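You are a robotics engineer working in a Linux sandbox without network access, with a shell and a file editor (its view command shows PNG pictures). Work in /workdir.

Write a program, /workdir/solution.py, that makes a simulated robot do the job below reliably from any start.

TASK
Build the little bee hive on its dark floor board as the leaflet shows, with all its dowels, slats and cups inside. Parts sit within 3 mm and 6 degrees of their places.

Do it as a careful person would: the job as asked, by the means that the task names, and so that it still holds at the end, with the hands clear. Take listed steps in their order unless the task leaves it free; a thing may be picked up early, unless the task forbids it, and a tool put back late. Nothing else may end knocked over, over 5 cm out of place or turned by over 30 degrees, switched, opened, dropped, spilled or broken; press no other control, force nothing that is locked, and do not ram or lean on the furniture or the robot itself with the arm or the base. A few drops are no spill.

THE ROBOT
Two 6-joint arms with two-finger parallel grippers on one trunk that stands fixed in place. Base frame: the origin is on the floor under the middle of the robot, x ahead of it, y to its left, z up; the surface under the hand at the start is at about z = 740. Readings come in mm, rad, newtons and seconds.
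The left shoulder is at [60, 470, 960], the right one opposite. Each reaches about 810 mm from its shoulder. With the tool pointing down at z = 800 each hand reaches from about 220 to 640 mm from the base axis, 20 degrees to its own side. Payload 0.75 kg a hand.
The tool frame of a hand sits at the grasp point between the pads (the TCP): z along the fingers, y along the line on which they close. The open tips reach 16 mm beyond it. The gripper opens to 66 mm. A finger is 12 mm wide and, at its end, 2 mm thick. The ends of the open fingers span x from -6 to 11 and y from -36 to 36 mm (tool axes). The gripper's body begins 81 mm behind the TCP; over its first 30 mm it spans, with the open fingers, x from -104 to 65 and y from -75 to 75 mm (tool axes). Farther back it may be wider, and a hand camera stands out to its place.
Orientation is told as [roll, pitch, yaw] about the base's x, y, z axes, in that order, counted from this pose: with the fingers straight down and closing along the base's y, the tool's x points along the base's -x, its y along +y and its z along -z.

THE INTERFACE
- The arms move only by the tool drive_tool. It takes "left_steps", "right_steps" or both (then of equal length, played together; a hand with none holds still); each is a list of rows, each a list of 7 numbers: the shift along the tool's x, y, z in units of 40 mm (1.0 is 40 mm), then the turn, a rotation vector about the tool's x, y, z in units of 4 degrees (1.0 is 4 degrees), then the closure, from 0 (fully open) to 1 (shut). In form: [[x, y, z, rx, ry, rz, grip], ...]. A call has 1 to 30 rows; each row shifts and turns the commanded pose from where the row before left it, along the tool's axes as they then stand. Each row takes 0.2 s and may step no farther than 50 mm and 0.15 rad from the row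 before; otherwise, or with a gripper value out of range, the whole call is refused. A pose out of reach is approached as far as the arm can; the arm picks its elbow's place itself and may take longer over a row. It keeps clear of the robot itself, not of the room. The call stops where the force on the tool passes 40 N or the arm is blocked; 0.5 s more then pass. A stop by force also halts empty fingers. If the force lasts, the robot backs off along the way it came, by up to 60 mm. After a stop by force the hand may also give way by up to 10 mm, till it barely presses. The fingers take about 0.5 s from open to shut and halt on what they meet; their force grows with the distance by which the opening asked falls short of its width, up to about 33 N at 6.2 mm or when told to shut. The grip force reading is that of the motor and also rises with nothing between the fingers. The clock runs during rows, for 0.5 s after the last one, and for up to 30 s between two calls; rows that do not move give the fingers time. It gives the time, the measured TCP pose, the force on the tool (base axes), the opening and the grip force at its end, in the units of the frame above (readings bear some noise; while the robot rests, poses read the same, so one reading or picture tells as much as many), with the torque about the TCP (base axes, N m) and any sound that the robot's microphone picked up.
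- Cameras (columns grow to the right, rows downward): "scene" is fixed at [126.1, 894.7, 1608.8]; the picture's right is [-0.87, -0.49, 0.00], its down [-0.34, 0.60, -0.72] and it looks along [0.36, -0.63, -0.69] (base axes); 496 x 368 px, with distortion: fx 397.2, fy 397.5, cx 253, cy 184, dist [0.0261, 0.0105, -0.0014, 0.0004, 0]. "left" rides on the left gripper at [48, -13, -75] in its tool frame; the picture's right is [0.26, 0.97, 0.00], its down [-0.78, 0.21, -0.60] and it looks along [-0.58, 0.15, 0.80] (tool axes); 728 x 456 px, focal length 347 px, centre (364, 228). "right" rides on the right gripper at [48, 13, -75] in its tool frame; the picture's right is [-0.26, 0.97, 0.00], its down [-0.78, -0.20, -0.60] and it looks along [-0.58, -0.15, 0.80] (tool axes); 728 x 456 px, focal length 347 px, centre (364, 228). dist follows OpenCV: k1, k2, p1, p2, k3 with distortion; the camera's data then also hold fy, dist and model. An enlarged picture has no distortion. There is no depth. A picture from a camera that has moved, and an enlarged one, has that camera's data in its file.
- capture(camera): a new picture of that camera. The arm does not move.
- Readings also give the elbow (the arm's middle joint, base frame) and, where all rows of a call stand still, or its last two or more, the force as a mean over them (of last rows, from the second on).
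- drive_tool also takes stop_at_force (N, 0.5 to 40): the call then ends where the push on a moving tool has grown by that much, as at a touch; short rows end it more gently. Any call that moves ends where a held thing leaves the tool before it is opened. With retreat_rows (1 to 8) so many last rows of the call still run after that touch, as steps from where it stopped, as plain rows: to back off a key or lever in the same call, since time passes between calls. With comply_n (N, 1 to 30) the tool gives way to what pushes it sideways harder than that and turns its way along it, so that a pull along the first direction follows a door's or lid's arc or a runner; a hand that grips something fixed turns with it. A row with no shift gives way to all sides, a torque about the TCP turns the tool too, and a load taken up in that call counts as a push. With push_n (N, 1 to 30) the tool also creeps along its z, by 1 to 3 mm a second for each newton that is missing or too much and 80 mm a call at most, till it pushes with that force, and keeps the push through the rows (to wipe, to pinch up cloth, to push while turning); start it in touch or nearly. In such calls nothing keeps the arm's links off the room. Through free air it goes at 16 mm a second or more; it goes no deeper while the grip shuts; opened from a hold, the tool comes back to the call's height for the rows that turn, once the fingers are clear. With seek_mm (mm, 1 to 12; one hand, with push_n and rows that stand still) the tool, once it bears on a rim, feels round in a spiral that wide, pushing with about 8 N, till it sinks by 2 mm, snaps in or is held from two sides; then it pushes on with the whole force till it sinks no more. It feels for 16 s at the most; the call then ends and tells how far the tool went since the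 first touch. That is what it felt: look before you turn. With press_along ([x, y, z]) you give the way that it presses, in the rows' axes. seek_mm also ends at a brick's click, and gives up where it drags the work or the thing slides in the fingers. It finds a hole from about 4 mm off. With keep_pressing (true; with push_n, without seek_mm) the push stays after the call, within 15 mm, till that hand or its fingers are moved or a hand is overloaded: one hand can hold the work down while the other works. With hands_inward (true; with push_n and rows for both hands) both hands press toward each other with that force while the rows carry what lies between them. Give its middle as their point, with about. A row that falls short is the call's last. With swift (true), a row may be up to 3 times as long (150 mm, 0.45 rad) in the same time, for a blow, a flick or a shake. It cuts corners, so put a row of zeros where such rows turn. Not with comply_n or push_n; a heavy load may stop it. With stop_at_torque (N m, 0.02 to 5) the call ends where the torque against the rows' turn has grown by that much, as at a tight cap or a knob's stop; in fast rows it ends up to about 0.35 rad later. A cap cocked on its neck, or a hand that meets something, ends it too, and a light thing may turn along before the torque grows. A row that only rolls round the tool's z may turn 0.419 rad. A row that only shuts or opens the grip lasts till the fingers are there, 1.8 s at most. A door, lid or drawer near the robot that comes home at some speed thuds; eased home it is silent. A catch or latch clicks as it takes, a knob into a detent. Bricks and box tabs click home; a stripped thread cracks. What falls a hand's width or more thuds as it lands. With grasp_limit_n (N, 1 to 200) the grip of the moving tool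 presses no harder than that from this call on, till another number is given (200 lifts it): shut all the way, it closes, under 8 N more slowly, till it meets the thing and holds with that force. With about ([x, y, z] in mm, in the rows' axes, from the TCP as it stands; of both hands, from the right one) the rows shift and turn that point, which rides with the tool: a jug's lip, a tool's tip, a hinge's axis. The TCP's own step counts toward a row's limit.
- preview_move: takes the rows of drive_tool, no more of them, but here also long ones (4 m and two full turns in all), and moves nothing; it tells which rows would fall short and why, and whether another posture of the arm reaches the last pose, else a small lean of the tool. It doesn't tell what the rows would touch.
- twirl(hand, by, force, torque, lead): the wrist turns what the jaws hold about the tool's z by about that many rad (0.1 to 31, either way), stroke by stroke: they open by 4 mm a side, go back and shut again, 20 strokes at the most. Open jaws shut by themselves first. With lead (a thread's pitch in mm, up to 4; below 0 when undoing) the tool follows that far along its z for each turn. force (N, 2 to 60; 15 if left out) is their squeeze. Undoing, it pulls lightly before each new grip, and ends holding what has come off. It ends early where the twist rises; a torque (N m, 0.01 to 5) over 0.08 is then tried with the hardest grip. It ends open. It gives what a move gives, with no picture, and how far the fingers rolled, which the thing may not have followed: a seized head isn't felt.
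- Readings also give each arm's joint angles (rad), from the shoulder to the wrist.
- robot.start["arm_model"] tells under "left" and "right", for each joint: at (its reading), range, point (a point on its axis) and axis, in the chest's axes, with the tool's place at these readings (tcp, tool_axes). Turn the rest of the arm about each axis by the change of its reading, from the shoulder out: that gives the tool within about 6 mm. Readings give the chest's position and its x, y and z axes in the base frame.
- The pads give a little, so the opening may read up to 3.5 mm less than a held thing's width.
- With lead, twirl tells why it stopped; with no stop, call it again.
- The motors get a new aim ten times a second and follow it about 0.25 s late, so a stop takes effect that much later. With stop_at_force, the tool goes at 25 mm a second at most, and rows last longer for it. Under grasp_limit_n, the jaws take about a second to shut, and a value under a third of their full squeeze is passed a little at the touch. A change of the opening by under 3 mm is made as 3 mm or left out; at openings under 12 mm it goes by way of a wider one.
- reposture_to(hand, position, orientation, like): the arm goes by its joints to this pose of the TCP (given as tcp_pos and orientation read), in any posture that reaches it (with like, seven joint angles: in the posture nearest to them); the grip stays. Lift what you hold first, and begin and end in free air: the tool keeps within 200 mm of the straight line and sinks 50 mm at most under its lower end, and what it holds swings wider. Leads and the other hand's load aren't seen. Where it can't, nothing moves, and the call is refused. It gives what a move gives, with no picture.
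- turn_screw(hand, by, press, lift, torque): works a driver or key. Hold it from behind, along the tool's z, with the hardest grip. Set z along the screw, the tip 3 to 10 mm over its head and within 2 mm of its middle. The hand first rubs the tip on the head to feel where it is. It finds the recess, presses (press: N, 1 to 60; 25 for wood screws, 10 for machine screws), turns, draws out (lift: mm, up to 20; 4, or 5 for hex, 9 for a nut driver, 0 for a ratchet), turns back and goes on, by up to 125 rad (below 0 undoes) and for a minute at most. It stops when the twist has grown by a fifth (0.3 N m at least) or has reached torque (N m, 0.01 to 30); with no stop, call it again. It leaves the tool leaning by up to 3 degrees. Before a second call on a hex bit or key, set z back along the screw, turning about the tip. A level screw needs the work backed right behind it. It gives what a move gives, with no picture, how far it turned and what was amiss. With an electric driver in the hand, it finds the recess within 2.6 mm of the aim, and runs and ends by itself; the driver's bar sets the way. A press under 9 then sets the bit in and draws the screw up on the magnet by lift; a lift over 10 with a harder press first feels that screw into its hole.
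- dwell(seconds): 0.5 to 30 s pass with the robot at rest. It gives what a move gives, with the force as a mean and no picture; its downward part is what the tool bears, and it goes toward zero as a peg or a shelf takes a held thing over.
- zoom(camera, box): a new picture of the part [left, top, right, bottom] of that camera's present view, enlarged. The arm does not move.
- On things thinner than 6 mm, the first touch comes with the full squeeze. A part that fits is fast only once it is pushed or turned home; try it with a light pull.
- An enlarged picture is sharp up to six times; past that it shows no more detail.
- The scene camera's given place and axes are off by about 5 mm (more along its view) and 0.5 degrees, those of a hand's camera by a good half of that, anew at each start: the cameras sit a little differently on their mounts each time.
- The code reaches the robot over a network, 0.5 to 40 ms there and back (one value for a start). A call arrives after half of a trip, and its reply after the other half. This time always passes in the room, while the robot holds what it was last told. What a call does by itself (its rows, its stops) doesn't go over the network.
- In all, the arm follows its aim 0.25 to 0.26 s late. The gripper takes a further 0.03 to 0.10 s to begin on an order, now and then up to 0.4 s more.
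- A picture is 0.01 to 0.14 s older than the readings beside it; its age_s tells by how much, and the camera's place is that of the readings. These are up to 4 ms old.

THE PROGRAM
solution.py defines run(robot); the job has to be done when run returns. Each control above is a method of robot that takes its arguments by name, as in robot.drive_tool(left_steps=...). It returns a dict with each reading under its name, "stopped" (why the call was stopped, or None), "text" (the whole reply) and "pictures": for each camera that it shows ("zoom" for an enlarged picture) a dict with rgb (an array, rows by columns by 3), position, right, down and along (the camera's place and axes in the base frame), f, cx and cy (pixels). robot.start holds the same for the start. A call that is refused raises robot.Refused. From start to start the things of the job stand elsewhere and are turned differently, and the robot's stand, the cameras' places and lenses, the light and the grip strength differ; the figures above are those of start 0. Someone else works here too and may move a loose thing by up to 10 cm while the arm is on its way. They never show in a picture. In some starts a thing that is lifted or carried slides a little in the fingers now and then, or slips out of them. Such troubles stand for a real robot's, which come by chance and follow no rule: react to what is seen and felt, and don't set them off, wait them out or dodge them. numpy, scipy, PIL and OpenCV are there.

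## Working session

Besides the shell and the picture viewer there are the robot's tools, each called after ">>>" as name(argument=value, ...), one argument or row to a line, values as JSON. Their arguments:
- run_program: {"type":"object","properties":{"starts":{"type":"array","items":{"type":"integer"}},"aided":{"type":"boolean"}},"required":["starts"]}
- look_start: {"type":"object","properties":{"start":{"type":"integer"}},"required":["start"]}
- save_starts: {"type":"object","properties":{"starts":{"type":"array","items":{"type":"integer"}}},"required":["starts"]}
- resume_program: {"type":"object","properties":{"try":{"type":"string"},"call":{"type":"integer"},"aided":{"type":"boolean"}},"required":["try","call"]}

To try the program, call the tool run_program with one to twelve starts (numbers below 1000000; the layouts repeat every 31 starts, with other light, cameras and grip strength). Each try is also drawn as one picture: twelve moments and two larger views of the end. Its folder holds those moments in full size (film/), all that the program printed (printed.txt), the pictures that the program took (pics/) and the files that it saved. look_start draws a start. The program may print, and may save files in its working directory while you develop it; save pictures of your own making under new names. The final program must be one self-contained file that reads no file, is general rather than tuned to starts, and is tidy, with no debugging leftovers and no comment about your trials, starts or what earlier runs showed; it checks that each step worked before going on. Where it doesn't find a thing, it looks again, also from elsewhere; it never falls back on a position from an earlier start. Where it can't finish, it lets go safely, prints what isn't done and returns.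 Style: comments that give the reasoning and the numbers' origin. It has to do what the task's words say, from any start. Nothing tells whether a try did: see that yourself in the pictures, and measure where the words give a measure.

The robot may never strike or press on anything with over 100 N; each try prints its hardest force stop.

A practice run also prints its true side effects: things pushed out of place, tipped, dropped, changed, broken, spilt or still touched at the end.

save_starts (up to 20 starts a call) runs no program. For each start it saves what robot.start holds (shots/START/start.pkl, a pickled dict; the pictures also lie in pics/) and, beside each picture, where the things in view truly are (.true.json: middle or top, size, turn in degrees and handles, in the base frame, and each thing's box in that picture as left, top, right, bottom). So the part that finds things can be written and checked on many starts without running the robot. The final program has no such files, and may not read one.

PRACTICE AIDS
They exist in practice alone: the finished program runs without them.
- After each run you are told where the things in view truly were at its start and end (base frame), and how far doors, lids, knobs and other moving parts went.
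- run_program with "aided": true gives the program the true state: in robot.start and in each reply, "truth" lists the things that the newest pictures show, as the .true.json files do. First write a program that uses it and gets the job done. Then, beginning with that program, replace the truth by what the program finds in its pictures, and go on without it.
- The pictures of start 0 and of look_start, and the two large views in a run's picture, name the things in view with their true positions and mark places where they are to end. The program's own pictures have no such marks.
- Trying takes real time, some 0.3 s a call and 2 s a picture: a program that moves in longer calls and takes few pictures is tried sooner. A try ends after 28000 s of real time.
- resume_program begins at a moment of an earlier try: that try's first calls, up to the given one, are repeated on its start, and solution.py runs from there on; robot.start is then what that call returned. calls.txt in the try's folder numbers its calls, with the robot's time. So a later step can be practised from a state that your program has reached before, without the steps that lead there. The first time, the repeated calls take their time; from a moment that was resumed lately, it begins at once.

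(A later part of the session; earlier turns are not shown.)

```bash
cd /workdir && cat src/h_plan.py src/i_skills.py solution.py tools/dev.py tools/notes.py tools/plan_test.py
```

```text
# ---------------------------------------------------------------------------------------------
# Planning: which hand takes a part how, where it sets it down on the way, and the arm's route
# ---------------------------------------------------------------------------------------------

def filled(corners, pitch):
    """Points about pitch apart throughout the convex hull of the corners, the corners among them."""
    s = np.linspace(0, 1, 25)[:, None, None, None]
    points = np.vstack([corners, (s * corners + (1 - s) * corners[:, None]).reshape(-1, 3)])
    return np.vstack([corners, points[np.unique(np.round(points / pitch), axis=0, return_index=True)[1]]])


def shell(corners, pitch):
    """Points on the faces of a block."""
    points = grid(*np.c_[corners.min(0), corners.max(0)].ravel(), pitch)
    return points[((points == corners.min(0)) | (points == corners.max(0))).any(1)]


FINGER_CLOUD = np.vstack([filled(FINGER[0], 6), filled(FINGER[1], 16)])
BODY_CLOUD = np.vstack([shell(corners, 20) for corners in BODY])


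def finger_cloud(gap):
    return np.vstack([(FINGER_CLOUD + [0, gap / 2, 0]) * [1, k, 1] for k in (-1, 1)])


TILTS = rad([-20, -10, 0, 10, 20, 28, 35, 41, 46, 50, 54])


class Handling:
    """How a kind of part is taken.

    The fingers close level, across a width, at one of the places (x, y and the heading of the
    tool's tilt), and their lowest corner stays at the height low; the pads bear on the part inset
    mm from their tips.  The part looks the same in so many turns about its upright axis.
    """

    def __init__(self, kind, width, places, low, inset, turns, kg=0.0, squeeze=200):
        self.width, self.opening, self.kg, self.squeeze = width, width + 14, kg, squeeze
        self.turns, self.fingers = turn(2, np.arange(turns) * 2 * np.pi / turns), finger_cloud(self.opening)
        x, y, heading, cost, tilt = np.array([(*place, tilt) for place in places for tilt in TILTS]).T
        R = pointing(heading, tilt)
        G = pose(R, np.c_[x, y, 0 * x] - R @ [TIP_X, 0, TIP_Z - inset])
        G[:, 2, 3] += low - apply(G, FINGER[0])[..., 2].min(1)
        alone = Relief([piece + [500, 0, TABLE] for piece in SHAPES[kind].pieces])
        fits = alone.headroom(shift(500, 0, TABLE) @ G, BODY_CLOUD, 4) > 4
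        # Tilted a little, the camera gets the best look under the fingers.
        self.grasps, self.costs = G[fits], (cost + ((tilt - 0.25) / 0.6) ** 2)[fits]


def walls(at, quarters, costs=(0, 0, 0, 0), nearer=(0, 22)):
    """Places on walls this far from the middle, counted from the one at the back.  A place nearer
    to the hand than the wall's middle gains reach, but the weight then twists the pads."""
    return [(at * np.cos(a) - d * np.cos(heading), at * np.sin(a) - d * np.sin(heading), heading, costs[k] + d / 6)
            for k in quarters for a in [k * np.pi / 2] for heading in (a - np.pi / 2, a + np.pi / 2) for d in nearer]


MIDDLE, AROUND = [(0, 0, 0, 0)], 24
HANDLING = {kind: Handling(kind, *how) for kind, how in dict(
    nest=(20, walls(70, range(4), (1, 0, 1, 0)), NEST_H - 24, 14, 1, 0.3),      # notched walls hold less well
    brood=(20, walls(70, range(4)), BROOD_H - 24, 14, 1, 0.25),
    honey=(20, walls(70, range(4)), HONEY_H - 24, 14, 1, 0.3),
    lid=(17, walls(50, (0,)), LID_TOP + 2.5, 8, 2, 0.26),
    plate=(5, walls(0, (0,), nearer=(0,)), 39, 5, 1),
    slat=(12, [(x, 0, 0, abs(x) / 40) for x in (0, -20, -35)], 2.5, 4, 2),
    dowel=(10, MIDDLE, 18, 5, AROUND),
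    cup=(28, MIDDLE, 12, 6, AROUND, 0, 12),
    bung=(24, MIDDLE, 17, 5, AROUND)).items()}
RELAY_COST = 4.0


def awkwardness(arm, how, T, relief, lift):
    """For tool poses, how near they come to the arm's limits and to things; inf if too near."""
    near = norm(T[:, :3, 3] - HAND * T[:, :3, 2] - arm.base.T[:3, 3], axis=1) < 610
    room = np.full(len(T), -1.0)
    room[near] = np.minimum(*(slack(arm.joints_for(shift(z=z) @ T[near])) for z in (0, lift)))
    cost = np.where(room > 0.02, 3 * np.maximum(1 - room / 0.35, 0) ** 2, np.inf)
    for cloud, margin, least, penalty in ((how.fingers, 2, 0.5, np.inf), (BODY_CLOUD, 10, 5, np.inf),
                                          (how.fingers, 7, 0.5, 1.5), (BODY_CLOUD, 20, 18, 1.5)):
        left = np.flatnonzero(np.isfinite(cost))
        cost[left[relief.headroom(T[left], cloud, margin) < least]] += penalty
    return cost


class Stances:
    """What each hold (a hand and a grasp) costs with the part at each of some poses, at the best
    of the turns that look the same."""

    def __init__(self, arms, how, poses, relief, lift=30, holds=True):
        self.poses = poses[:, None] @ how.turns
        costs = np.full((*self.poses.shape[:2], len(arms), len(how.grasps)), np.inf)
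        for k, tried in enumerate(np.broadcast_to(holds, costs[0, 0].size).reshape(len(arms), -1)):
            T = self.poses[:, :, None] @ how.grasps[tried]
            cost = awkwardness(arms[k], how, T.reshape(-1, 4, 4), relief, lift)
            costs[:, :, k, tried] = cost.reshape(T.shape[:3]) + how.costs[tried]
        costs = costs.reshape(*self.poses.shape[:2], -1)
        self.turn, self.cost = costs.argmin(1), costs.min(1)

    def pose(self, place, hold):
        return self.poses[place, self.turn[place, hold]]


class Leg:
    """One pick and place: the hand, the tool's pose on the part, and the part's pose at the end."""

    def __init__(self, arm, grasp, end, final, cost):
        self.arm, self.grasp, self.end, self.final, self.cost = arm, grasp, end, final, cost


def free_spots(bench, part, relief):
    """Poses at which the part would stand free on the table, and a cost for those with little room."""
    how, corners = HANDLING[part.kind], np.vstack(part.shape.pieces)
    size = np.ptp(corners[:, :2], axis=0).min()
    spots = grid(200, 750, -650, 750, TABLE, TABLE, 12 if size > 100 else 24)
    spots = spots[(spots[:, :2] @ bench.area[:, :2].T + bench.area[:, 2]).max(1) < -35]
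    spots = spots[relief.height(spots, int(size / 2) + 8) == TABLE]
    yaws = yaw_of(bench.all("floor")[0].T) + np.arange(AROUND // len(how.turns)) * 2 * np.pi / AROUND
    T = (pose(p=spots)[:, None] @ turn(2, yaws)).reshape(-1, 4, 4)
    foot = grid(*np.c_[corners.min(0), corners.max(0)][:2].ravel(), 0, 0, 12)
    T = T[relief.headroom(T, foot, 10) >= 0]
    # Where few turns fit, a pose is rare and comes first; among the rest, chance thins them out.
    _, spot, fits = np.unique(T[:, :2, 3], axis=0, return_inverse=True, return_counts=True)
    T = T[np.argsort(fits[spot.ravel()] * bench.rng.random(len(T)))]
    return T, np.where(relief.headroom(T, foot, 22) >= 0, 0, 1.5)


def plan_leg(bench, part, goal, lift, relays=2, relief=None):
    """The first leg of the cheapest way to bring the part to the goal, or None."""
    arms, how, relief = list(bench.arms.values()), HANDLING[part.kind], relief or bench.relief([part])
    start = Stances(arms, how, part.T[None], relief)
    end = Stances(arms, how, goal[None], relief, lift)
    to_go, via = end.cost[0], np.full(end.cost.shape[1], -1)
    for count in range(1, relays + 1):
        if (start.cost[0] + to_go).min() <= count * RELAY_COST + 3 * count - 2 + start.cost.min() + end.cost.min():
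            break
        holds = np.isfinite(start.cost[0]) | np.isfinite(end.cost[0]) | (count > 1)
        spots, tight = (x[:300000 // len(how.turns) // holds.sum()] for x in free_spots(bench, part, relief))
        if len(spots):
            spots, to_go, via = Stances(arms, how, spots, relief, holds=holds), end.cost[0], 0 * via - 1
            for _ in range(count):
                onward = spots.cost + (RELAY_COST + tight + (spots.cost + to_go).min(1))[:, None]
                via = np.where(onward.min(0) < to_go, onward.argmin(0), via)
                to_go = np.minimum(onward.min(0), to_go)
    hold = np.argmin(start.cost[0] + to_go)
    cost = start.cost[0, hold] + to_go[hold]
    if np.isfinite(cost):
        # The grasp is told on the part as it is known, so the end is turned back by as much.
        spin = inv(part.T) @ start.pose(0, hold)
        there = end.pose(0, hold) if via[hold] < 0 else spots.pose(via[hold], hold)
        return Leg(arms[hold // len(how.grasps)], spin @ how.grasps[hold % len(how.grasps)], there @ inv(spin),
                   via[hold] < 0, cost)


def route(arm, goal, relief):
    """Joint angles to pass on the way to the goal's: straight, or by way of poses farther up and in."""
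    cloud = np.vstack([finger_cloud(arm.gap), BODY_CLOUD])
    if arm.held:
        cloud = np.vstack([cloud, apply(arm.held.local, arm.held.shape.cloud)])

    def retreats(q):
        T = arm.tool_at(q)
        out = (T[:3, 3] - arm.base.T[:3, 3]) * [1, 1, 0]
        moves = [up * UP - back * out / norm(out) for up in (30, 70, 120, 180, 250) for back in (0, 50, 120, 200)
                 if norm(out) - back > 230]
        found = arm.joints_for(pose(p=np.reshape(moves, (-1, 3))) @ T)
        return [q, *found[(slack(found) > 0) & (np.abs(found - q).max(1) < 1.3)]]

    def length(a, b):
        return norm((b - a) * [450, 450, 300, 150, 150, 100])

    def risk(a, b):
        """Grows with the way that is spent within 25 mm of something, and is inf if it touches."""
        T = arm.tool_at(np.linspace(a, b, int(length(a, b) / 12) + 2))
        if relief.headroom(T[1:-1], cloud, 5).min(initial=9) < 1:
            return np.inf
        lean = lean_of(T @ arm.held.local) - lean_of(T[[0, -1]] @ arm.held.local).max() if arm.held else 0
        return length(a, b) * np.mean(np.clip(25 - relief.headroom(T, cloud, 25), 0, 40) / 2
                                      + 8 * np.maximum(lean - 0.15, 0))

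    firsts = [(length(arm.q, q) + risk(arm.q, q), q) for q in retreats(arm.q)]
    lasts = [(length(q, goal) + risk(q, goal), q) for q in retreats(goal)]
    best, way = np.inf, None
    for least, a, b in sorted(((c + d + length(a, b), a, b) for c, a in firsts for d, b in lasts), key=lambda w: w[0]):
        if least < best and (cost := least + risk(a, b)) < best:
            best, way = cost, [a, b, goal]
    if way is None:
        raise Trouble("there is no free way for the %s arm" % arm.hand)
    return way

# ---------------------------------------------------------------------------------------------
# Skills: look, travel, pick up and set down
# ---------------------------------------------------------------------------------------------

PARKED = (-50, 240, 1080, 0)


class Worker(Bench):
    def travel(self, arm, T):
        goal = arm.joints_for(T)
        if slack(goal) < -0.01:
            raise Trouble("the %s arm can't reach there" % arm.hand)
        path = [arm.q]
        for q in route(arm, goal, self.relief([arm.held])):
            if np.abs(q - path[-1]).max() > 1e-6:
                path += list(arm.rows_between(path[-1], q, 30 if arm.held else 42))
        if arm.follow(path[1:] or path):
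            raise Trouble("the %s arm met something on its way" % arm.hand)
        note("travel", arm.hand, len(path), deg6(between(T, arm.tool.T)))

    def take_turn(self, arm):
        """Only one arm works at a time; the other waits beside the table."""
        for other in self.arms.values():
            if other is not arm and norm(other.tool.T[:3, 3] - other.polar(*PARKED)[:3, 3]) > 80:
                self.travel(other, other.polar(*PARKED))

    def survey(self):
        views = {hand: [] for hand in SIDE}
        for arm in self.arms.values():
            self.travel(arm, arm.polar(-22, 240, 1070, -22))
            arm.find_mount()
        for hand, arm in self.arms.items():
            for k, inward in enumerate((58, 32, 5, -22)):
                for radius, tilt in ((240, -22), (370, -8), (505, 5))[::(-1) ** k]:
                    self.travel(arm, arm.polar(inward, radius + 30 * (k == 0), 1070, tilt + 8 * (k == 0)))
                    views[hand].append(arm.picture())
            self.travel(arm, arm.polar(*PARKED))
        for hand, arm in self.arms.items():
            for kind in ("nest", "brood", "honey", "lid")[::-SIDE[hand]]:
                if not arm.aligned and not self.all(kind):
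                    self.hunt(kind, views[hand], 1)
                    self.align(views[hand])
        views = sum(views.values(), [])
        for kind, count in THINGS.items():
            if count > len(self.all(kind)):
                self.hunt(kind, views, count - len(self.all(kind)))
            if kind == "floor":
                self.align(views)
        self.find_area(views)
        for arm in self.arms.values():
            arm.suppose(arm.q)
        for part in self.parts:
            self.belief.loosen(part, spread([0.7, 0.7, 0], [0, 0, 0.3]))

    def in_view(self, view):
        back, shown = inv(view.T), []
        for part in self.parts:
            uv, depth = view.project(apply(back @ part.T, part.shape.points[::7]))
            if (((uv > 0) & (uv < view.size)).all(1) & (depth > 20) & (depth < 450)).any():
                shown.append(part)
        return shown

    def look(self, arm, box=None, tag=""):
        """Corrects the belief by a new picture.  Gives, for each part that should show, the share of
        its edges that were found and their number.  Parts that don't fit have no say."""
        view = arm.picture(box)
        shown = self.in_view(view)
        parts, seen = [p for p in shown if p.kind != "leaflet"], {}
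        while parts:
            fit = Fit(view, parts, shown)
            seen.update({part: fit.quality(part) for part in parts})
            good = [part for part in parts if seen[part][0] > 0.45 and seen[part][1] > 5]
            if len(good) == len(parts):
                fit.accept()
                break
            parts = good
        picture_note(tag, view, fit if parts else None, seen)
        return view, seen

    def pick(self, part, leg):
        arm, how = leg.arm, HANDLING[part.kind]
        self.take_turn(arm)
        arm.ask_gap(how.opening)
        top = np.vstack(pieces_of([part]))[:, 2].max()
        clear = top + 8 - apply(part.T @ leg.grasp, FINGER[0])[:, 2].min()
        self.travel(arm, shift(z=clear + 15) @ part.T @ leg.grasp @ shift(z=-30))
        self.look(arm, tag="hover")
        arm.go(shift(z=clear) @ part.T @ leg.grasp)
        self.look(arm, tag="near")
        note(" near", deg6(between(shift(z=clear) @ part.T @ leg.grasp, arm.tool.T)))
        arm.go(part.T @ leg.grasp, 15)
        note(" down", deg6(between(part.T @ leg.grasp, arm.tool.T)))
        self.look(arm, tag="down")
        off = between(part.T @ leg.grasp, arm.tool.T)
        note(" down", deg6(off))
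        if norm(off[:2]) > 1.5 or abs(off[2]) > 2:
            arm.go(shift(z=10) @ part.T @ leg.grasp, 15)
            arm.go(moved(part.T @ leg.grasp, -0.5 * off), 15)
            note(" again", deg6(between(part.T @ leg.grasp, arm.tool.T)))
        off = untwist(inv(arm.tool.T) @ part.T @ leg.grasp)
        arm.set_grip(0, grasp_limit_n=how.squeeze)
        note(" gap", arm.gap, deg6(between(part.T @ leg.grasp, arm.tool.T)))
        self.belief.put(part, arm.tool, twist(off * [1, 0, 1, 0, 1, 0]) @ inv(leg.grasp), spread(0, 0))
        self.belief.loosen(part, spread([0.8, 0.6, 1.0], 2), arm.tool.T @ shift(z=8))
        arm.held, arm.load = part, how.kg
        before = part.local
        arm.go(shift(z=30) @ arm.tool.T, 12)
        self.look(arm, tag="lifted")
        note(" lifted", arm.gap, deg6(untwist(part.local @ inv(before))), "part", deg6(untwist(part.T)), "F", arm.force)

    def miss(self, part, end):
        """How far the held part is from above its end: its shift, and the most that any corner is off sideways."""
        corners = part.shape.cloud[part.shape.cloud[:, 2] < 10]
        return between(end, part.T), norm((apply(part.T, corners) - apply(end, corners))[:, :2], axis=1).max()

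    def place(self, part, arm, parent, local, rim):
        def end():
            return parent.T @ local if parent else local

        def tool(z):
            return shift(z=z) @ end() @ inv(part.local)

        def report(tag):
            off, side = self.miss(part, end())
            note(" " + tag, deg6(off), "side %.1f" % side, "F", arm.force, "gap", arm.gap)
            return off

        self.travel(arm, tool(rim + 18))
        report("over")
        self.belief.loosen(part, spread(0.4, 0.7), arm.tool.T)
        before = part.local
        self.look(arm, tag="over")
        note(" slid", deg6(untwist(part.local @ inv(before))))
        report("over")
        fix = np.zeros(6)
        for attempt in range(3):
            q = arm.joints_for(moved(tool(rim + 3), fix))
            down = q - arm.joints_for(moved(tool(rim + 13), fix))
            way = np.where(np.abs(down) > rad(0.15), np.sign(down), 1)
            back = q - way * np.maximum(np.abs(down), rad([0.7, 0, 0.7, 1, 1, 1]))
            arm.follow([back, back, q])
            if attempt == 0:
                report("rim")
                self.look(arm, tag="rim")
            off = report("rim")
            if norm(off[:2]) < 0.5 and abs(off[5]) < rad(0.4):
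                break
            fix -= 0.6 * off * [1, 1, 0, 0, 0, 1]
        depth = rim + 3
        arm.follow(arm.joints_for(np.array([moved(tool(z), fix) for z in np.linspace(depth, -3, int(depth / 4) + 2)[1:]])), free=False)
        off = report("in")
        if off[2] > 2 and parent:
            for r in (1.5, 2.5, 3.5):
                z = off[2] - 4
                path = [shift(r * np.cos(a), r * np.sin(a)) @ moved(tool(z), fix) for a in np.arange(12) * np.pi / 4] + [moved(tool(z), fix)]
                arm.drive([q - arm.lag(q, way.astype(int) * [0, 1, 1, 0, 0, 0]) for q in arm.joints_for(np.array(path))])
                now = report("stir %.1f" % r)
                if now[2] < off[2] - 2:
                    arm.follow(arm.joints_for(np.array([moved(tool(z), fix) for z in np.linspace(now[2], -3, 4)[1:]])), free=False)
                    report("in")
                    break
        self.belief.loosen(part, spread(0.7, 1), arm.tool.T)
        self.look(arm, tag="in")
        report("in")
        self.belief.attach(part, parent)
        arm.held = None
        arm.set_grip(HANDLING[part.kind].opening)
        note(" opened", deg6(between(tool(0), arm.tool.T)) if False else "")
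        top = np.vstack(pieces_of([part]))[:, 2].max()
        arm.go(shift(z=top + 15 - apply(arm.tool.T, FINGER[0])[:, 2].min()) @ arm.tool.T, 15)
        self.belief.loosen(part, spread([1, 1, 2], 1.5))
        self.look(arm, tag="after")
        report("after")
import sys; sys.path.insert(0,'/workdir/tools')
from dev import *
STEPS=[('dowel',(*HOLES[1],15),15),('dowel',(*HOLES[0],15),15),('nest',(0,0,30),15),('plate',(-83,0,53),7)]+[('slat',(0,y,82),8) for y in NOTCHES]
def run(robot):
    R=setup(robot); w=Worker(R); w.survey(); checkpoint(w,'survey')
    F=w.all('floor')[0]
    for kind,at,rim in STEPS:
        loose=[p for p in w.all(kind) if not p.built]; goal=F.T@shift(*at)
        legs=[(plan_leg(w,p,goal,rim+20,0),p) for p in loose]; legs=[x for x in legs if x[0]]
        p=min(legs,key=lambda x:x[0].cost)[1] if legs else loose[0]
        for n in range(3):
            leg=plan_leg(w,p,F.T@shift(*at),rim+20)
            note('LEG',kind,leg.arm.hand,leg.final,'tilt %.0f'%np.degrees(np.arccos(-leg.grasp[2,2])),p.T[:2,3],leg.end[:3,3])
            local=inv(F.T)@leg.end if leg.final else leg.end
            w.pick(p,leg); checkpoint(w,'picked')
            w.place(p,leg.arm,F if leg.final else None,local,rim if leg.final else 0)
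            if leg.final: break
        p.built=True; checkpoint(w,kind)
import sys,os,time,json,pickle
os.environ.setdefault('OMP_NUM_THREADS','1'); sys.path.insert(0,'/workdir/tools')
import numpy as np, cv2
from hive import *
import hive as hv
from mont import mont
np.set_printoptions(precision=2,suppress=True,linewidth=190)
KIND={'nest box':'nest','brood box':'brood','honey box':'honey','hive lid':'lid','hive dowel':'dowel','entrance plate':'plate','bamboo slat':'slat','feeder cup':'cup','vent bung':'bung','hive floor':'floor','slat rest':'rest','dowel block':'tray'}
def tpose(t):
    k=KIND.get(t['name']); c=t['centre']
    P=upright(c[0],c[1],t['foot_top_z'][0],rad(t['yaw']+90))
    return k,P@shift({'nest':5,'plate':7.5,'floor':7.5}.get(k,0))
def truth(s):
    T={}
    for c in ['scene','left','right']:
        for t in json.load(open(f'/workdir/shots/{s%31}/pics/000_{c}.true.json'))['things']: T[(t['name'],tuple(t['centre']))]=t
    return [x for x in map(tpose,T.values()) if x[0]]
def deg6(x): return np.r_[x[:3],np.degrees(x[3:])]
def draw(fit,scale=1,im=None):
    view=fit.view
    if im is None:
        im=view.rgb[:,:,::-1].copy(); im[view.robot>0]=im[view.robot>0]*.7+np.array([50,0,0])
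        if scale!=1: im=cv2.resize(im,None,fx=scale,fy=scale,interpolation=cv2.INTER_CUBIC)
    for e in fit.edges:
        for (u,v),h in zip(e.uv,e.hits()):
            cv2.circle(im,(int(((u+.5)*scale-.5)*16),int(((v+.5)*scale-.5)*16)),14,(0,255,0) if h>.4 else (255,0,255),-1,cv2.LINE_AA,4)
    return im
class Rec:
    """records all replies"""
    def __init__(s,robot): s.r=robot; s.start=robot.start; s.Refused=robot.Refused; s.log=[]
    def __getattr__(s,n):
        def f(**k):
            r=getattr(s.r,n)(**k); s.log.append((n,k,r)); return r
        return f
class Play:
    def __init__(s,start,log): s.start=start; s.log=list(log); s.Refused=RuntimeError
    def __getattr__(s,n):
        def f(**k):
            m,_,r=s.log.pop(0); assert m==n,(m,n); return r
        return f
def startno(): return int(os.getcwd().split('start')[-1].split('_')[0])
np.set_printoptions(precision=1,suppress=True,linewidth=190,floatmode='fixed')
class Count:
    """counts calls; logs stops and sounds"""
    def __init__(s,robot): s.r=robot; s.start=robot.start; s.Refused=robot.Refused
    def __getattr__(s,n):
        if n.startswith('__'): raise AttributeError(n)
        def f(**k):
            r=getattr(s.r,n)(**k); hv.CALLS[0]+=1; hv.CALLS[1]=r.get('clock',0)
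            extra=[l for l in r['text'].split('\n') if l.strip() and l.split(':')[0] not in s.start and not l.startswith(('left_','right_','chest','clock'))]
            if n not in('capture','zoom') and (r['stopped'] or any('sound' in l or 'hear' in l or 'thud' in l for l in extra) or n!='drive_tool' or 'push_n' in k): note('   REPLY',r['stopped'],' | '.join(extra)[:400])
            return r
        return f
def setup(robot):
    hv.LOG=open('log.txt','w'); os.makedirs('see',exist_ok=True); os.makedirs('ck',exist_ok=True); hv.PICS='see'; return Count(robot)
def bind(w,R):
    w.robot=R
    for a in w.arms.values(): a.robot=R
def checkpoint(w,tag=''):
    R=w.robot; bind(w,None); pickle.dump((w,hv.CALLS),open('ck/%04d.pkl'%hv.CALLS[0],'wb')); bind(w,R); note('CHECKPOINT',tag,'t=%.0f'%hv.CALLS[1])
def resume(R,path):
    w,c=pickle.load(open(path,'rb')); hv.CALLS[:]=c; bind(w,R)
    for p in w.parts: p.shape=SHAPES[p.kind]
    return w

LOG=None; PICS=None; CALLS=[0,0.]
np.set_printoptions(precision=1,suppress=True,linewidth=190,floatmode='fixed')
def deg6(x): return np.r_[x[:3],np.degrees(x[3:])]
def note(*a):
    if LOG: print('%d'%CALLS[0],*a,file=LOG,flush=True)
def picture_note(tag,view,fit,seen):
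    note('  see',tag,' '.join('%s%.0f/%d'%(p.kind[:2],100*q,n) for p,(q,n) in seen.items() if n>5))
    if PICS:
        im=view.rgb[:,:,::-1].copy()
        for e in fit.edges if fit else ():
            for (u,v),h in zip(e.uv,e.hits()): cv2.circle(im,(int(u*16),int(v*16)),14,(0,255,0) if h>.4 else (255,0,255),-1,cv2.LINE_AA,4)
        cv2.putText(im,'%d %s'%(CALLS[0],tag),(4,450),0,.6,(0,255,255),2); cv2.imwrite('%s/%04d.jpg'%(PICS,CALLS[0]),im,[cv2.IMWRITE_JPEG_QUALITY,88])
import sys; sys.path.insert(0,'/workdir/tools')
from replay import *
st,log=pickle.load(open('/workdir/runs/013_start0/survey.pkl','rb'))
class R: start=st; Refused=RuntimeError
Z=[30,90,140,185]
STEPS=[('dowel',(*HOLES[1],15),35),('dowel',(*HOLES[0],15),35),('nest',(0,0,30),30),('plate',(-83,0,53),25)]+[('slat',(0,y,82),25) for y in NOTCHES]+[('dowel',(*h,75),35) for h in HOLES[::-1]]+[('brood',(0,0,90),30)]+[('dowel',(*h,125),35) for h in HOLES[::-1]]+[('honey',(0,0,140),30)]+[('cup',(*c,147),48) for c in CUP_SEATS]+[('lid',(0,0,179),20),('bung',(0,0,187),30)]
for s in map(int,sys.argv[1:]):
    b=Bench(R()); t=time.time()
    L,b.area=pickle.load(open(f'/workdir/shots/layout{s}.pkl','rb'))
    for k,T in L: b.parts.append(Part(b.belief,k,None,T,spread(1,1)))
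    F=b.all('floor')[0].T; o=[]
    for kind,at,lift in STEPS:
        goal=F@shift(*at); loose=[p for p in b.all(kind) if not p.built]
        if not loose: o.append('none'); continue
        legs=[(plan_leg(b,p,goal,lift,0),p) for p in loose]; legs=[x for x in legs if x[0]]
        p=min(legs,key=lambda x:x[0].cost)[1] if legs else loose[0]; txt=kind[:2]
        for n in range(4):
            leg=plan_leg(b,p,goal,lift)
            if not leg: txt+=' FAIL'; break
            txt+=('%.0f'%leg.cost if n==0 else '')+leg.arm.hand[0].upper()+'%.0f'%np.degrees(np.arcsin(-leg.grasp[2,0])); p.local=leg.end
            if leg.final: break
        p.local=goal; p.built=True; o.append(txt)
    print(s,'%.0fs'%(time.time()-t),' '.join(o),flush=True)
```

```bash
cd /workdir && grep -A400 'CHECKPOINT survey' runs/014_start1/log.txt | cut -c1-200
```

```text
68 CHECKPOINT survey t=61
68 LEG dowel left True tilt 10 [354.7 197.2] [444.9  41.2 755.0]
70 travel left 30 [ 3.0 -3.2  4.0 -0.6 -0.5  0.5]
71   see hover fl100/76 tr88/95 sl91/7 sl93/34 re90/24 do82/64 do89/46
73   see near fl97/84 tr78/130 do82/93 do84/83
73  near [ 1.5 -2.3  4.9 -0.1  0.1  0.0]
74  down [ 1.2 -2.4  2.3 -0.1 -0.0  0.1]
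75   see down fl94/96 tr83/129 do89/111 do89/94
75  down [ 1.0 -2.6  1.8 -0.2 -0.0  0.1]
77  again [-0.3 -1.1 -0.4 -0.3 -0.2 -0.3]
78  gap 8.6 [-0.9 -1.3 -1.2 -0.4 -0.1 -0.5]
80   see lifted fl98/79 tr80/128 do89/66
80  lifted 8.6 [-0.3 -0.1 -0.9  0.3  0.8 -0.1] part [358.4 196.1 773.4  -1.9  -0.0 164.8] F [ 0.0 -0.3 -2.4]
80 CHECKPOINT picked t=0
81 travel left 27 [ 1.9 -1.4  2.5 -0.1 -0.7 -0.0]
81  over [ 2.3 -1.5 35.5 -0.1 -0.7 -0.0] side 2.7 F [0.0 0.6 1.6] gap 8.6
82   see over ho89/22 fl97/111 sl87/41 sl82/111 re82/64 do84/66
82  slid [ 0.3 -0.1 -0.4 -0.0 -0.1 -0.0]
82  over [ 2.5 -1.0 37.5 -0.2 -0.8 -0.1] side 2.7 F [0.0 0.6 1.6] gap 8.6
83  rim [ 3.3 -0.1 19.2  0.1 -0.5 -0.0] side 3.3 F [ 0.9 -0.5  1.5] gap 8.6
84   see rim ho94/25 fl94/93 sl61/6 sl85/60 re82/54 do86/66
84  rim [ 3.2  0.3 18.8  0.2 -0.5 -0.1] side 3.1 F [ 0.9 -0.5  1.5] gap 8.6
85  rim [-0.7  1.9 18.8 -0.1  0.0  0.1] side 2.0 F [ 0.2 -0.4  1.1] gap 8.6
86  rim [ 2.0 -0.3 20.4 -0.1 -0.2  0.2] side 2.0 F [ 0.8 -0.6  1.1] gap 8.6
87  in [-0.2  0.1  2.1  0.1 -0.3  0.0] side 0.2 F [-1.8  2.0  6.6] gap 8.6
88  stir 1.5 [-0.0  0.0  2.0  0.1 -0.4 -0.1] side 0.1 F [-0.4  1.0  7.9] gap 8.6
89  stir 2.5 [ 0.1 -0.0  2.0 -0.0 -0.5 -0.3] side 0.1 F [-0.4  0.9  6.7] gap 8.6
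90  stir 3.5 [ 0.1 -0.0  2.0 -0.0 -0.7 -0.4] side 0.1 F [-2.0  1.9  4.7] gap 8.6
91   see in ho95/26 fl91/62 sl90/24 re71/22 do86/36
91  in [ 0.0  0.3  2.5  0.1 -0.9 -0.4] side 0.4 F [-2.0  1.9  4.7] gap 8.6
92  opened 
94   see after li86/10 ho91/182 fl94/103 sl93/9 sl84/89 re83/50 do66/71
94  after [ 0.3  0.3  3.4 -0.4 -1.5 -0.5] side 0.4 F [-0.2 -1.0 -2.0] gap 24.5
94 CHECKPOINT dowel t=0
94 LEG dowel left True tilt 10 [286.3 180.3] [447.8 181.7 754.9]
95 travel left 13 [ 2.6  2.9  0.3  0.3 -0.7 -0.1]
96   see hover ne91/208 br89/9 fl92/77 tr95/117 pl95/72 do64/67
98   see near ne85/116 fl99/25 tr94/141 pl50/12 do70/96
98  near [-3.7  2.5  2.6  0.6 -0.5 -1.0]
99  down [-2.6  0.8 -1.1  0.3 -0.1 -0.2]
100   see down ne89/43 tr93/153 do76/114
100  down [-3.1  1.1 -2.0  0.3 -0.1 -0.2]
102  again [ 1.4 -0.6  0.6 -0.1 -0.0 -0.1]
103  gap 8.6 [ 1.9 -0.7  0.5 -0.0 -0.1  0.1]
105   see lifted ne94/17 fl94/52 tr90/23 pl82/28 do86/67
105  lifted 8.6 [-0.6 -0.0 -1.3  0.5  1.0 -0.2] part [ 288.1  177.6  771.4   -1.3   -1.0 -120.2] F [-0.1  0.5 -1.5]
105 CHECKPOINT picked t=0
106 travel left 11 [ 0.9 -1.1  1.7 -0.3 -0.2 -0.5]
106  over [ 1.0 -1.3 34.7 -0.3 -0.2 -0.5] side 1.7 F [ 1.5 -0.1  1.2] gap 8.6
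107   see over ne87/239 fl99/86 do78/67
107  slid [ 0.2 -0.1 -0.5 -0.1 -0.1 -0.0]
107  over [ 1.0 -1.3 35.7 -0.2 -0.4 -0.5] side 1.6 F [ 1.5 -0.1  1.2] gap 8.6
108  rim [ 1.7  0.5 18.8 -0.1  0.3 -0.2] side 1.8 F [ 0.5 -0.8  1.1] gap 8.6
109   see rim ne85/157 fl96/81 do89/67
109  rim [ 2.1  0.7 19.4 -0.2  0.2 -0.1] side 2.3 F [ 0.5 -0.8  1.1] gap 8.6
110  rim [-1.6  0.0 19.0 -0.2  0.2  0.4] side 1.6 F [ 0.2 -0.1  1.6] gap 8.6
111  rim [-0.6  0.2 19.7 -0.0 -0.0 -0.2] side 0.6 F [ 0.1 -0.6  1.4] gap 8.6
112  in [ 0.5 -0.8  2.5 -0.3 -0.4 -0.3] side 1.0 F [-3.4  2.1  9.2] gap 8.6
113  stir 1.5 [ 1.0 -0.7  2.2 -0.0 -0.2 -0.2] side 1.3 F [-1.6  2.7  9.8] gap 8.6
114  stir 2.5 [ 1.2 -0.8  2.2 -0.2 -0.3 -0.1] side 1.4 F [-1.5  2.5 10.5] gap 8.6
115  stir 3.5 [ 1.1 -0.7  2.1 -0.2 -0.2 -0.3] side 1.3 F [-4.0  2.7  8.6] gap 8.6
116   see in ne88/84 fl96/69 tr87/6 do86/36
116  in [ 0.4 -0.9  2.2  0.0 -0.3 -0.3] side 1.0 F [-4.0  2.7  8.6] gap 8.6
117  opened 
119   see after ne87/172 fl96/89 do64/72
119  after [ 0.2 -0.7  3.4 -0.5 -0.9 -0.3] side 0.8 F [-0.6  0.4 -2.2] gap 23.6
119 CHECKPOINT dowel t=0
119 LEG nest left True tilt 10 [522.5 335.9] [491.6 110.8 770.0]
120 travel left 14 [-1.4 -1.7  0.6 -0.2  0.2 -0.4]
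121   see hover ne94/209 br97/200 tr94/311 pl87/166 bu89/59 do94/9
123   see near ne90/198 br98/203 tr94/317 pl97/43 bu85/76
123  near [-0.7 -1.0  2.4 -0.1  0.1 -0.2]
124  down [ 0.4 -1.0 -0.4 -0.2 -0.0  0.1]
125   see down ne95/231 br98/124 tr96/245 bu81/34
125  down [ 0.2 -0.6 -0.5 -0.2 -0.0  0.1]
126  gap 19.8 [ 0.0 -0.4 -1.0 -0.1  0.0  0.3]
128   see lifted ne95/174 br97/90 tr88/290 pl97/41 bu81/70
128  lifted 19.8 [-0.1  0.1 -1.7  0.2  0.0  0.1] part [519.8 334.3 767.0  -0.3   0.4  84.2] F [ 0.3 -0.4 -5.8]
128 CHECKPOINT picked t=0
129 travel left 21 [ 1.9  1.4 -1.2  0.3 -0.1  0.4]
129  over [ 2.5  1.7 31.4  0.3 -0.1  0.4] side 3.8 F [-0.5  0.0 -2.0] gap 19.8
130   see over ne88/175
130  slid [-0.0 -0.1  0.1 -0.2 -0.1  0.1]
130  over [ 2.5  1.8 31.1  0.5 -0.2  0.3] side 3.6 F [-0.5  0.0 -2.0] gap 19.8
131  rim [ 0.2  0.2 16.4 -0.0  0.1 -0.1] side 0.5 F [-0.8  1.8 -2.4] gap 19.8
132   see rim ne86/175
132  rim [ 0.2  0.2 16.4 -0.0  0.1 -0.1] side 0.5 F [-0.8  1.8 -2.4] gap 19.8
133  in [ 1.7 -0.2  0.0 -0.1 -0.1  0.0] side 1.7 F [-0.4  1.1  1.8] gap 19.8
134   see in ne88/174
134  in [ 1.7 -0.2  0.1 -0.1 -0.3 -0.0] side 1.8 F [-0.4  1.1  1.8] gap 19.8
135  opened 
137   see after ne87/196 fl96/42
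137  after [ 0.9 -0.5  1.3 -0.1 -0.4 -0.1] side 1.4 F [ 0.8 -0.6 -2.1] gap 33.6
137 CHECKPOINT nest t=0
137 LEG plate left True tilt 28 [270.1 358.3] [408.6 112.7 793.0]
138 travel left 12 [ 0.7  0.4  1.7  0.2 -0.4 -0.1]
139   see hover br93/44 tr96/212 pl87/145 bu86/53 do87/49 do91/24 do73/17
141   see near br89/41 tr95/257 pl19/213 bu83/58 do79/41
141  near [-2.0  2.1  2.7  0.6 -0.3  0.2]
142  down [-0.2  0.7 -0.6  0.3  0.1 -0.4]
143   see down br85/48 tr96/215 pl87/264 bu83/41 do80/64
143  down [-0.5  1.5 -0.8  0.4  0.1 -0.5]
145  again [ 0.7 -1.6  0.1 -0.4 -0.1  0.2]
146  gap 4.0 [ 0.6 -1.4 -0.5 -0.4 -0.2  0.5]
148   see lifted tr94/271 pl85/184 bu86/16 do68/17
148  lifted 4.0 [-0.5 -0.5 -2.1 -1.2 -0.7  0.4] part [271.6 357.5 770.0   1.2  -1.3 151.4] F [-0.8 -0.4 -2.7]
148 CHECKPOINT picked t=0
150 travel left 41 [ 1.2 -0.8  1.8 -0.0 -0.0  0.6]
150  over [ 1.3 -0.8 26.8 -0.0 -0.0  0.6] side 1.8 F [-2.9  2.0  0.0] gap 4.0
151   see over ne85/344 ho77/7 fl98/32 sl88/21 sl89/44 re88/29 pl88/190 cu85/6
151  slid [ 0.4 -0.1 -0.7  0.1 -0.4 -0.4]
151  over [ 0.4 -0.9 27.6 -0.4  0.3  0.8] side 1.1 F [-2.9  2.0  0.0] gap 4.0
152  rim [ 1.6 -0.3 10.8 -0.0 -0.1  0.0] side 1.6 F [ 1.0 -0.5  1.9] gap 4.0
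153   see rim ne85/273 fl98/31 sl84/32 re89/26 pl87/191
153  rim [ 1.9 -0.1 11.2 -0.2 -0.1  0.2] side 2.0 F [ 1.0 -0.5  1.9] gap 4.0
154  rim [ 0.4  0.8 11.5 -0.2 -0.1  0.3] side 1.0 F [ 0.4 -0.1  0.6] gap 4.0
155  rim [ 0.6  0.0 11.9 -0.2 -0.1 -0.2] side 0.7 F [ 1.1 -0.4  1.2] gap 4.0
156  in [ 1.6 -0.1  1.3 -0.2 -0.3  0.2] side 1.7 F [-1.2  3.2  8.0] gap 4.0
157   see in ne85/258 fl99/29 sl93/20 re90/24 pl84/183
157  in [ 1.5 -0.1  1.7 -0.2 -0.1  0.3] side 1.6 F [-1.2  3.2  8.0] gap 4.0
158  opened 
160   see after ne87/337 ho93/10 fl98/31 sl95/19 sl92/24 sl89/36 re76/41 pl59/195
160  after [ 2.1  0.6 -1.5 -1.0 -1.9  0.3] side 2.2 F [ 0.6  0.0 -2.3] gap 18.8
160 CHECKPOINT plate t=0
160 LEG slat left True tilt 28 [374.0 -66.1] [492.4 146.9 822.0]
161 travel left 17 [ 4.6 -1.1  4.1  0.3 -0.3  0.1]
162   see hover ne41/75 ho53/127 fl23/114 sl36/75 sl34/78 sl67/94 re20/105
164   see near ne95/26 ho88/122 fl79/94 sl86/97 sl84/78 sl83/132 re77/103
164  near [ 3.6 -3.7  4.1 -0.0 -0.4  0.0]
165  down [ 3.5 -4.0  4.9 -0.7 -0.4 -0.1]
166   see down ne99/9 ho86/122 fl82/83 sl65/91 sl67/78 sl83/145 re78/77
166  down [ 3.7 -5.0  5.9 -0.7 -0.4 -0.0]
168  again [ 0.5  0.9  0.5  0.1  0.1 -0.0]
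169  gap 10.8 [ 1.3 -0.3  0.3 -0.3 -0.2 -0.1]
171   see lifted ne96/40 ho95/31 fl85/106 sl88/100 sl85/83 sl83/92 re83/90
171  lifted 10.8 [-0.2  0.2 -0.3 -0.3  0.9 -0.1] part [375.9 -65.9 781.2   0.7  -1.0 171.5] F [-0.7 -1.4 -2.7]
171 CHECKPOINT picked t=0
172 travel left 17 [-1.4 -0.3  1.8 -1.1 -0.1  0.1]
172  over [-1.3 -0.7 27.8 -1.1 -0.1  0.1] side 1.6 F [ 0.6 -0.8  1.7] gap 10.8
173   see over ne89/261 ho81/52 sl80/92
173  slid [ 0.1 -0.0  0.1 -0.1 -0.2  0.2]
173  over [-0.8 -0.4 29.3 -1.0 -0.4  0.1] side 1.0 F [ 0.6 -0.8  1.7] gap 10.8
174  rim [ 0.1  1.3 12.7 -0.6 -0.1  0.5] side 1.8 F [0.2 0.4 1.8] gap 10.8
175   see rim ne88/236 ho77/19 sl82/94
175  rim [ 1.1  2.0 12.7 -0.6 -0.0  0.7] side 3.0 F [0.2 0.4 1.8] gap 10.8
176  rim [-0.6  0.4 11.2 -0.2  0.2  0.1] side 0.8 F [ 0.9 -0.6  2.0] gap 10.8
177  rim [-0.3  0.2 10.6 -0.2  0.2 -0.2] side 0.6 F [-0.3 -0.3  1.4] gap 10.8
178  in [ 2.8 -2.5  7.2 -0.7 -1.0 -0.4] side 4.1 F [-3.5  2.8 11.2] gap 10.8
179  stir 1.5 [ 1.9 -2.1  7.2 -0.5 -0.7 -0.4] side 3.2 F [0.0 0.3 7.6] gap 10.8
180  stir 2.5 [ 0.9 -1.6  7.2 -0.3 -0.5 -0.7] side 2.6 F [0.2 0.4 7.0] gap 10.8
181  stir 3.5 [ 0.2 -1.5  7.0 -0.6 -0.3 -0.9] side 2.7 F [ 0.7 -1.0  5.4] gap 10.8
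182   see in ne94/223 ho83/6 sl82/93
182  in [-0.4 -1.7  6.5 -0.3  0.2 -0.8] side 2.7 F [ 0.7 -1.0  5.4] gap 10.8
183  opened 
185   see after ne86/273 ho93/43 sl97/123
185  after [-0.5 -2.1  7.9  1.9  0.4 -0.6] side 2.9 F [ 0.6  0.4 -2.1] gap 25.8
185 CHECKPOINT slat t=0
185 LEG slat right False tilt 10 [ 368.7 -107.6] [271.7  14.4 740.0]
186 travel left 21 [ 0.8 -2.6 -7.9 -2.1 -0.2 -0.0]
188 travel right 30 [ 0.1  3.4  4.7  0.5 -0.1 -0.3]
189   see hover fl97/93 sl75/73 sl90/118 re78/85
191   see near fl96/72 sl31/78 sl14/148 re75/94
191  near [ 4.3  5.1  8.5  1.0 -1.1 -0.2]
192  down [ 2.3  4.5  5.2  0.7 -0.5  0.5]
193   see down fl99/52 sl87/81 sl96/148 re89/108
193  down [ 2.3  5.8  4.9  0.5 -0.6  0.6]
195  again [-3.2  1.2 -0.1 -0.1  0.2  0.3]
196  gap 10.8 [-3.2  1.4 -0.8  0.0  0.2  0.2]
198   see lifted fl99/57 sl95/84 sl88/100 re69/55
198  lifted 10.8 [-0.4  0.8 -1.6  3.0  0.3 -0.4] part [ 369.1 -107.3  785.1   -1.1   -4.1  172.5] F [-0.6 -0.4 -2.3]
198 CHECKPOINT picked t=0
199 travel right 27 [ 2.8 -1.1  1.2 -0.1 -1.0  0.2]
199  over [ 3.1 -1.2 19.1 -0.1 -1.0  0.2] side 3.5 F [1.2 1.5 1.3] gap 10.8
200   see over ne51/115 fl91/19 sl96/99 re77/104 pl28/30
200  slid [-0.2  0.3 -0.7  0.5  0.8  0.1]
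200  over [ 2.4  0.5 21.5 -0.9 -0.6  0.2] side 2.6 F [1.2 1.5 1.3] gap 10.8
201  rim [ 1.4 -0.2  4.0  0.0 -0.4  0.3] side 1.8 F [0.5 0.1 1.8] gap 10.8
202   see rim ne50/64 fl93/21 sl98/99 re79/85
202  rim [ 1.0  0.7  3.7 -0.2 -0.5  0.4] side 1.4 F [0.5 0.1 1.8] gap 10.8
203  rim [ 1.9 -1.0  3.9  0.2 -0.5 -0.3] side 2.6 F [1.6 0.6 4.2] gap 10.8
204  rim [ 1.2 -0.4  3.7  0.2 -0.2 -0.2] side 1.5 F [1.3 0.2 3.0] gap 10.8
205  in [ 1.2 -0.1  2.4  0.3 -0.2 -0.3] side 1.6 F [-2.4 -6.9  9.9] gap 10.8
206   see in ne54/46 fl89/21 sl94/99 re84/79
206  in [ 0.5 -0.6  2.0 -0.6  0.3 -0.1] side 0.9 F [-2.4 -6.9  9.9] gap 10.8
207  opened 
209   see after ne64/179 fl97/50 sl97/143 re86/97 pl33/74
209  after [ 1.0 -0.8 -0.0 -0.8 -1.3  0.1] side 1.4 F [ 0.7  1.1 -2.5] gap 25.8
209 LEG slat left True tilt 0 [272.7  13.6] [491.6 110.8 822.0]
210 travel right 25 [ 3.5  3.8 -6.0  1.6 -0.4  0.9]
212 travel left 24 [ 1.8 -0.1 -0.8  0.1 -0.7  0.1]
213   see hover ne70/85 fl86/68 tr97/21 sl84/133 re9/78 pl31/59
215   see near fl93/36 sl87/171 re86/83
215  near [-0.2 -2.1  3.2 -1.5 -1.3 -0.2]
216  down [-0.4 -0.2  3.3  0.2 -0.4 -0.3]
217   see down fl18/21 sl81/188 re54/40
217  down [-0.5 -0.7  2.7 -0.2 -1.7 -0.3]
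219  again [ 0.8 -1.2  2.3 -0.3  0.4  0.0]
220  gap 11.0 [ 1.7 -2.0  2.0 -0.6  0.4  0.2]
222   see lifted fl84/25 sl93/106 re90/82
222  lifted 11.0 [-0.1 -0.2 -0.4 -4.6  0.4  0.1] part [275.0  14.8 769.4   7.3   3.0  43.4] F [ 0.6  0.0 -2.9]
222 CHECKPOINT picked t=0
224 travel left 50 [-1.7 -1.6 -1.6  0.1  0.1 -0.1]
224  over [-1.7 -1.6 24.4  0.1  0.1 -0.1] side 2.4 F [ 1.2 -0.3  1.0] gap 11.0
225   see over ne92/220 ho84/27 tr97/61 sl83/109 sl83/85 re91/73 pl19/24 do91/21
225  slid [ 0.1  0.1  0.5 -0.5  0.2 -0.1]
225  over [-1.0 -1.8 25.9 -0.4 -0.1 -0.0] side 2.1 F [ 1.2 -0.3  1.0] gap 11.0
226  rim [-1.8 -1.4  9.8 -0.2  0.5  0.2] side 2.5 F [ 1.1 -1.6  1.0] gap 11.0
227   see rim ne15/204 ho36/11 tr86/25 sl82/109 sl40/85 re37/46 pl21/28 do44/15
227  rim [-1.6 -1.4  9.6 -0.3  0.3  0.2] side 2.3 F [ 1.1 -1.6  1.0] gap 11.0
228  rim [ 1.3  0.8 12.8 -0.2  0.2  0.2] side 1.7 F [1.1 0.2 0.9] gap 11.0
229  rim [-1.3  0.4 10.3 -0.1  0.2 -0.3] side 1.6 F [ 0.9 -1.1  0.7] gap 11.0
230  in [ 1.6 -0.7  3.9  0.0 -0.2  0.0] side 1.8 F [-6.4  5.7  7.9] gap 11.0
231  stir 1.5 [ 1.6 -1.1  3.8  0.1 -0.0  0.1] side 2.0 F [0.5 0.0 7.4] gap 10.8
232  stir 2.5 [ 1.1 -1.4  0.1 -0.1 -0.0  0.0] side 1.8 F [-4.9  4.5  2.5] gap 10.8
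233  in [ 1.4 -1.4 -0.0 -0.1 -0.1  0.0] side 2.0 F [-5.2  4.0  3.8] gap 10.8
234   see in ne89/198 tr100/12 sl85/100 sl89/90 re92/6 pl31/30
234  in [ 1.4 -1.0 -0.2  0.2 -1.1 -0.0] side 1.7 F [-5.2  4.0  3.8] gap 10.8
235  opened 
237   see after ne82/273 ho98/20 tr98/21 sl94/141 sl29/75 re95/52 pl28/71 do94/28
237  after [ 1.3 -0.4 -2.3  0.9  0.2  0.1] side 1.4 F [ 0.4 -0.8 -1.8] gap 25.8
237 CHECKPOINT slat t=0
237 LEG slat right False tilt 10 [ 363.1 -148.8] [271.7  -9.3 740.0]
239 travel left 32 [ 3.5 -2.7 -5.0 -1.4 -0.9 -0.5]
241 travel right 30 [-4.4 -0.2 -1.3  0.0  0.7 -0.6]
242   see hover fl99/33 sl87/116 re79/142 cu97/9
244   see near sl82/154 re89/132 cu96/29
244  near [ 0.8 -0.9  3.0  0.1 -0.2 -0.2]
245  down [-0.7  0.9 -0.0  0.3  0.2 -0.1]
246   see down sl80/168 re86/134 cu92/31
246  down [-0.4  1.0 -0.4  0.2  0.2 -0.1]
247  gap 10.8 [-0.9  0.4 -0.9  0.1  0.4  0.0]
249   see lifted fl100/11 sl94/101 re80/115
249  lifted 10.8 [-0.5  1.0 -1.7  3.0  0.6 -0.3] part [ 363.2 -148.5  786.2   -1.7   -4.2  171.8] F [ 0.3 -0.3 -1.9]
249 CHECKPOINT picked t=0
250 travel right 22 [ 0.6  0.8  0.2  0.1 -0.1 -0.2]
250  over [ 0.6  0.8 18.2  0.1 -0.1 -0.2] side 1.2 F [-0.3  0.7  1.5] gap 10.8
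251   see over fl84/31 tr99/18 sl91/102 re81/103
251  slid [ 0.2 -0.1  0.9  1.1 -0.8 -0.4]
251  over [ 0.7  1.8 18.0  0.6 -1.3 -0.1] side 2.0 F [-0.3  0.7  1.5] gap 10.8
252  rim [ 0.9  1.1  2.9  0.1 -0.2 -0.3] side 1.7 F [0.8 0.8 1.5] gap 10.8
253   see rim fl89/24 tr89/13 sl94/101 re82/90
253  rim [ 0.9  1.6  3.5  0.3 -0.5 -0.3] side 2.0 F [0.8 0.8 1.5] gap 10.8
254  rim [ 3.2  0.7  3.3 -0.1 -0.1  0.2] side 3.5 F [0.0 0.1 0.3] gap 10.8
255  rim [-1.0 -0.1  2.4  0.1 -0.3  0.1] side 1.1 F [ 0.0 -1.9  2.2] gap 10.8
256  in [-1.5  0.1  1.5  0.2 -0.1  0.1] side 1.6 F [ 0.4 -1.7  8.2] gap 10.8
257   see in fl75/16 tr89/12 sl98/101 re83/85
257  in [-2.0  0.3  0.2  0.7 -0.4 -0.0] side 2.0 F [ 0.4 -1.7  8.2] gap 10.8
258  opened 
260   see after fl89/43 tr91/138 sl98/148 re89/104 do81/79
260  after [-1.9  0.7 -0.8  0.8 -1.0 -0.0] side 2.1 F [ 1.8  0.9 -2.0] gap 25.8
260 LEG slat left True tilt 10 [269.9  -8.6] [490.8  74.7 822.0]
261 travel right 24 [-0.0  0.4 -5.0  0.9  0.3  0.8]
263 travel left 25 [ 1.8 -1.0  4.0 -0.3  0.1 -0.0]
264   see hover ho89/6 fl96/21 sl86/115 re80/137 cu88/70
266   see near sl86/154 re70/47 cu87/85
266  near [5.9 1.1 2.4 1.0 0.1 0.7]
267  down [ 3.4  0.8  1.5 -0.1 -0.3  0.3]
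268   see down sl87/174 re53/16 cu61/89
268  down [ 2.2  0.6  1.4 -0.0 -0.8  0.3]
270  again [-0.6 -0.6  0.7  0.0  0.6 -0.2]
271  gap 10.8 [-1.5 -1.9  0.6 -0.2  0.3 -0.5]
273   see lifted sl87/97 re29/107 cu42/56
273  lifted 10.8 [-0.3  0.4 -1.5 -0.7  1.4 -0.6] part [271.5  -9.1 772.7  -1.3  -3.5  74.1] F [ 0.6 -1.8 -2.7]
273 CHECKPOINT picked t=0
274 travel left 27 [-0.8 -4.4 -1.1 -0.4  0.1 -0.5]
274  over [-0.8 -4.5 24.9 -0.4  0.1 -0.5] side 5.2 F [ 0.6 -1.5  1.3] gap 10.8
275   see over ne81/199 ho88/167 fl93/30 sl90/99 sl92/116 sl67/136
275  slid [ 0.1  0.2 -0.2  1.1 -0.2 -0.2]
275  over [-0.4 -4.9 25.7 -1.4 -0.1 -0.5] side 5.5 F [ 0.6 -1.5  1.3] gap 10.8
276  rim [-1.5 -3.0  9.9 -0.5  0.0 -0.5] side 3.9 F [-1.9  1.3  0.7] gap 10.8
277   see rim ne21/198 ho16/134 sl96/97 sl13/123 sl9/112
277  rim [-1.6 -3.0 10.0 -0.7 -0.0 -0.5] side 4.0 F [-1.9  1.3  0.7] gap 10.8
278  rim [ 1.2 -0.7 12.7 -0.4  0.1  0.0] side 1.4 F [ 0.6 -0.2  0.8] gap 10.8
279  rim [ 1.6  0.4 11.5 -0.2  0.1 -0.0] side 1.7 F [-0.5  0.4  0.8] gap 10.8
280  in [ 2.2 -0.2  1.5 -0.7 -0.6  0.4] side 2.3 F [-0.7  0.7  5.8] gap 10.8
281   see in ne85/194 ho88/121 sl96/96 sl87/126 sl52/92
281  in [ 1.6 -0.7  2.1 -0.5  1.7 -0.6] side 2.2 F [-0.7  0.7  5.8] gap 10.8
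282  opened 
284   see after ne85/261 ho91/132 sl96/143 sl97/111 sl69/136
284  after [ 1.5 -0.8  4.5  2.7  3.0 -0.3] side 1.8 F [ 0.9 -0.6 -2.2] gap 25.8
284 CHECKPOINT slat t=0
```

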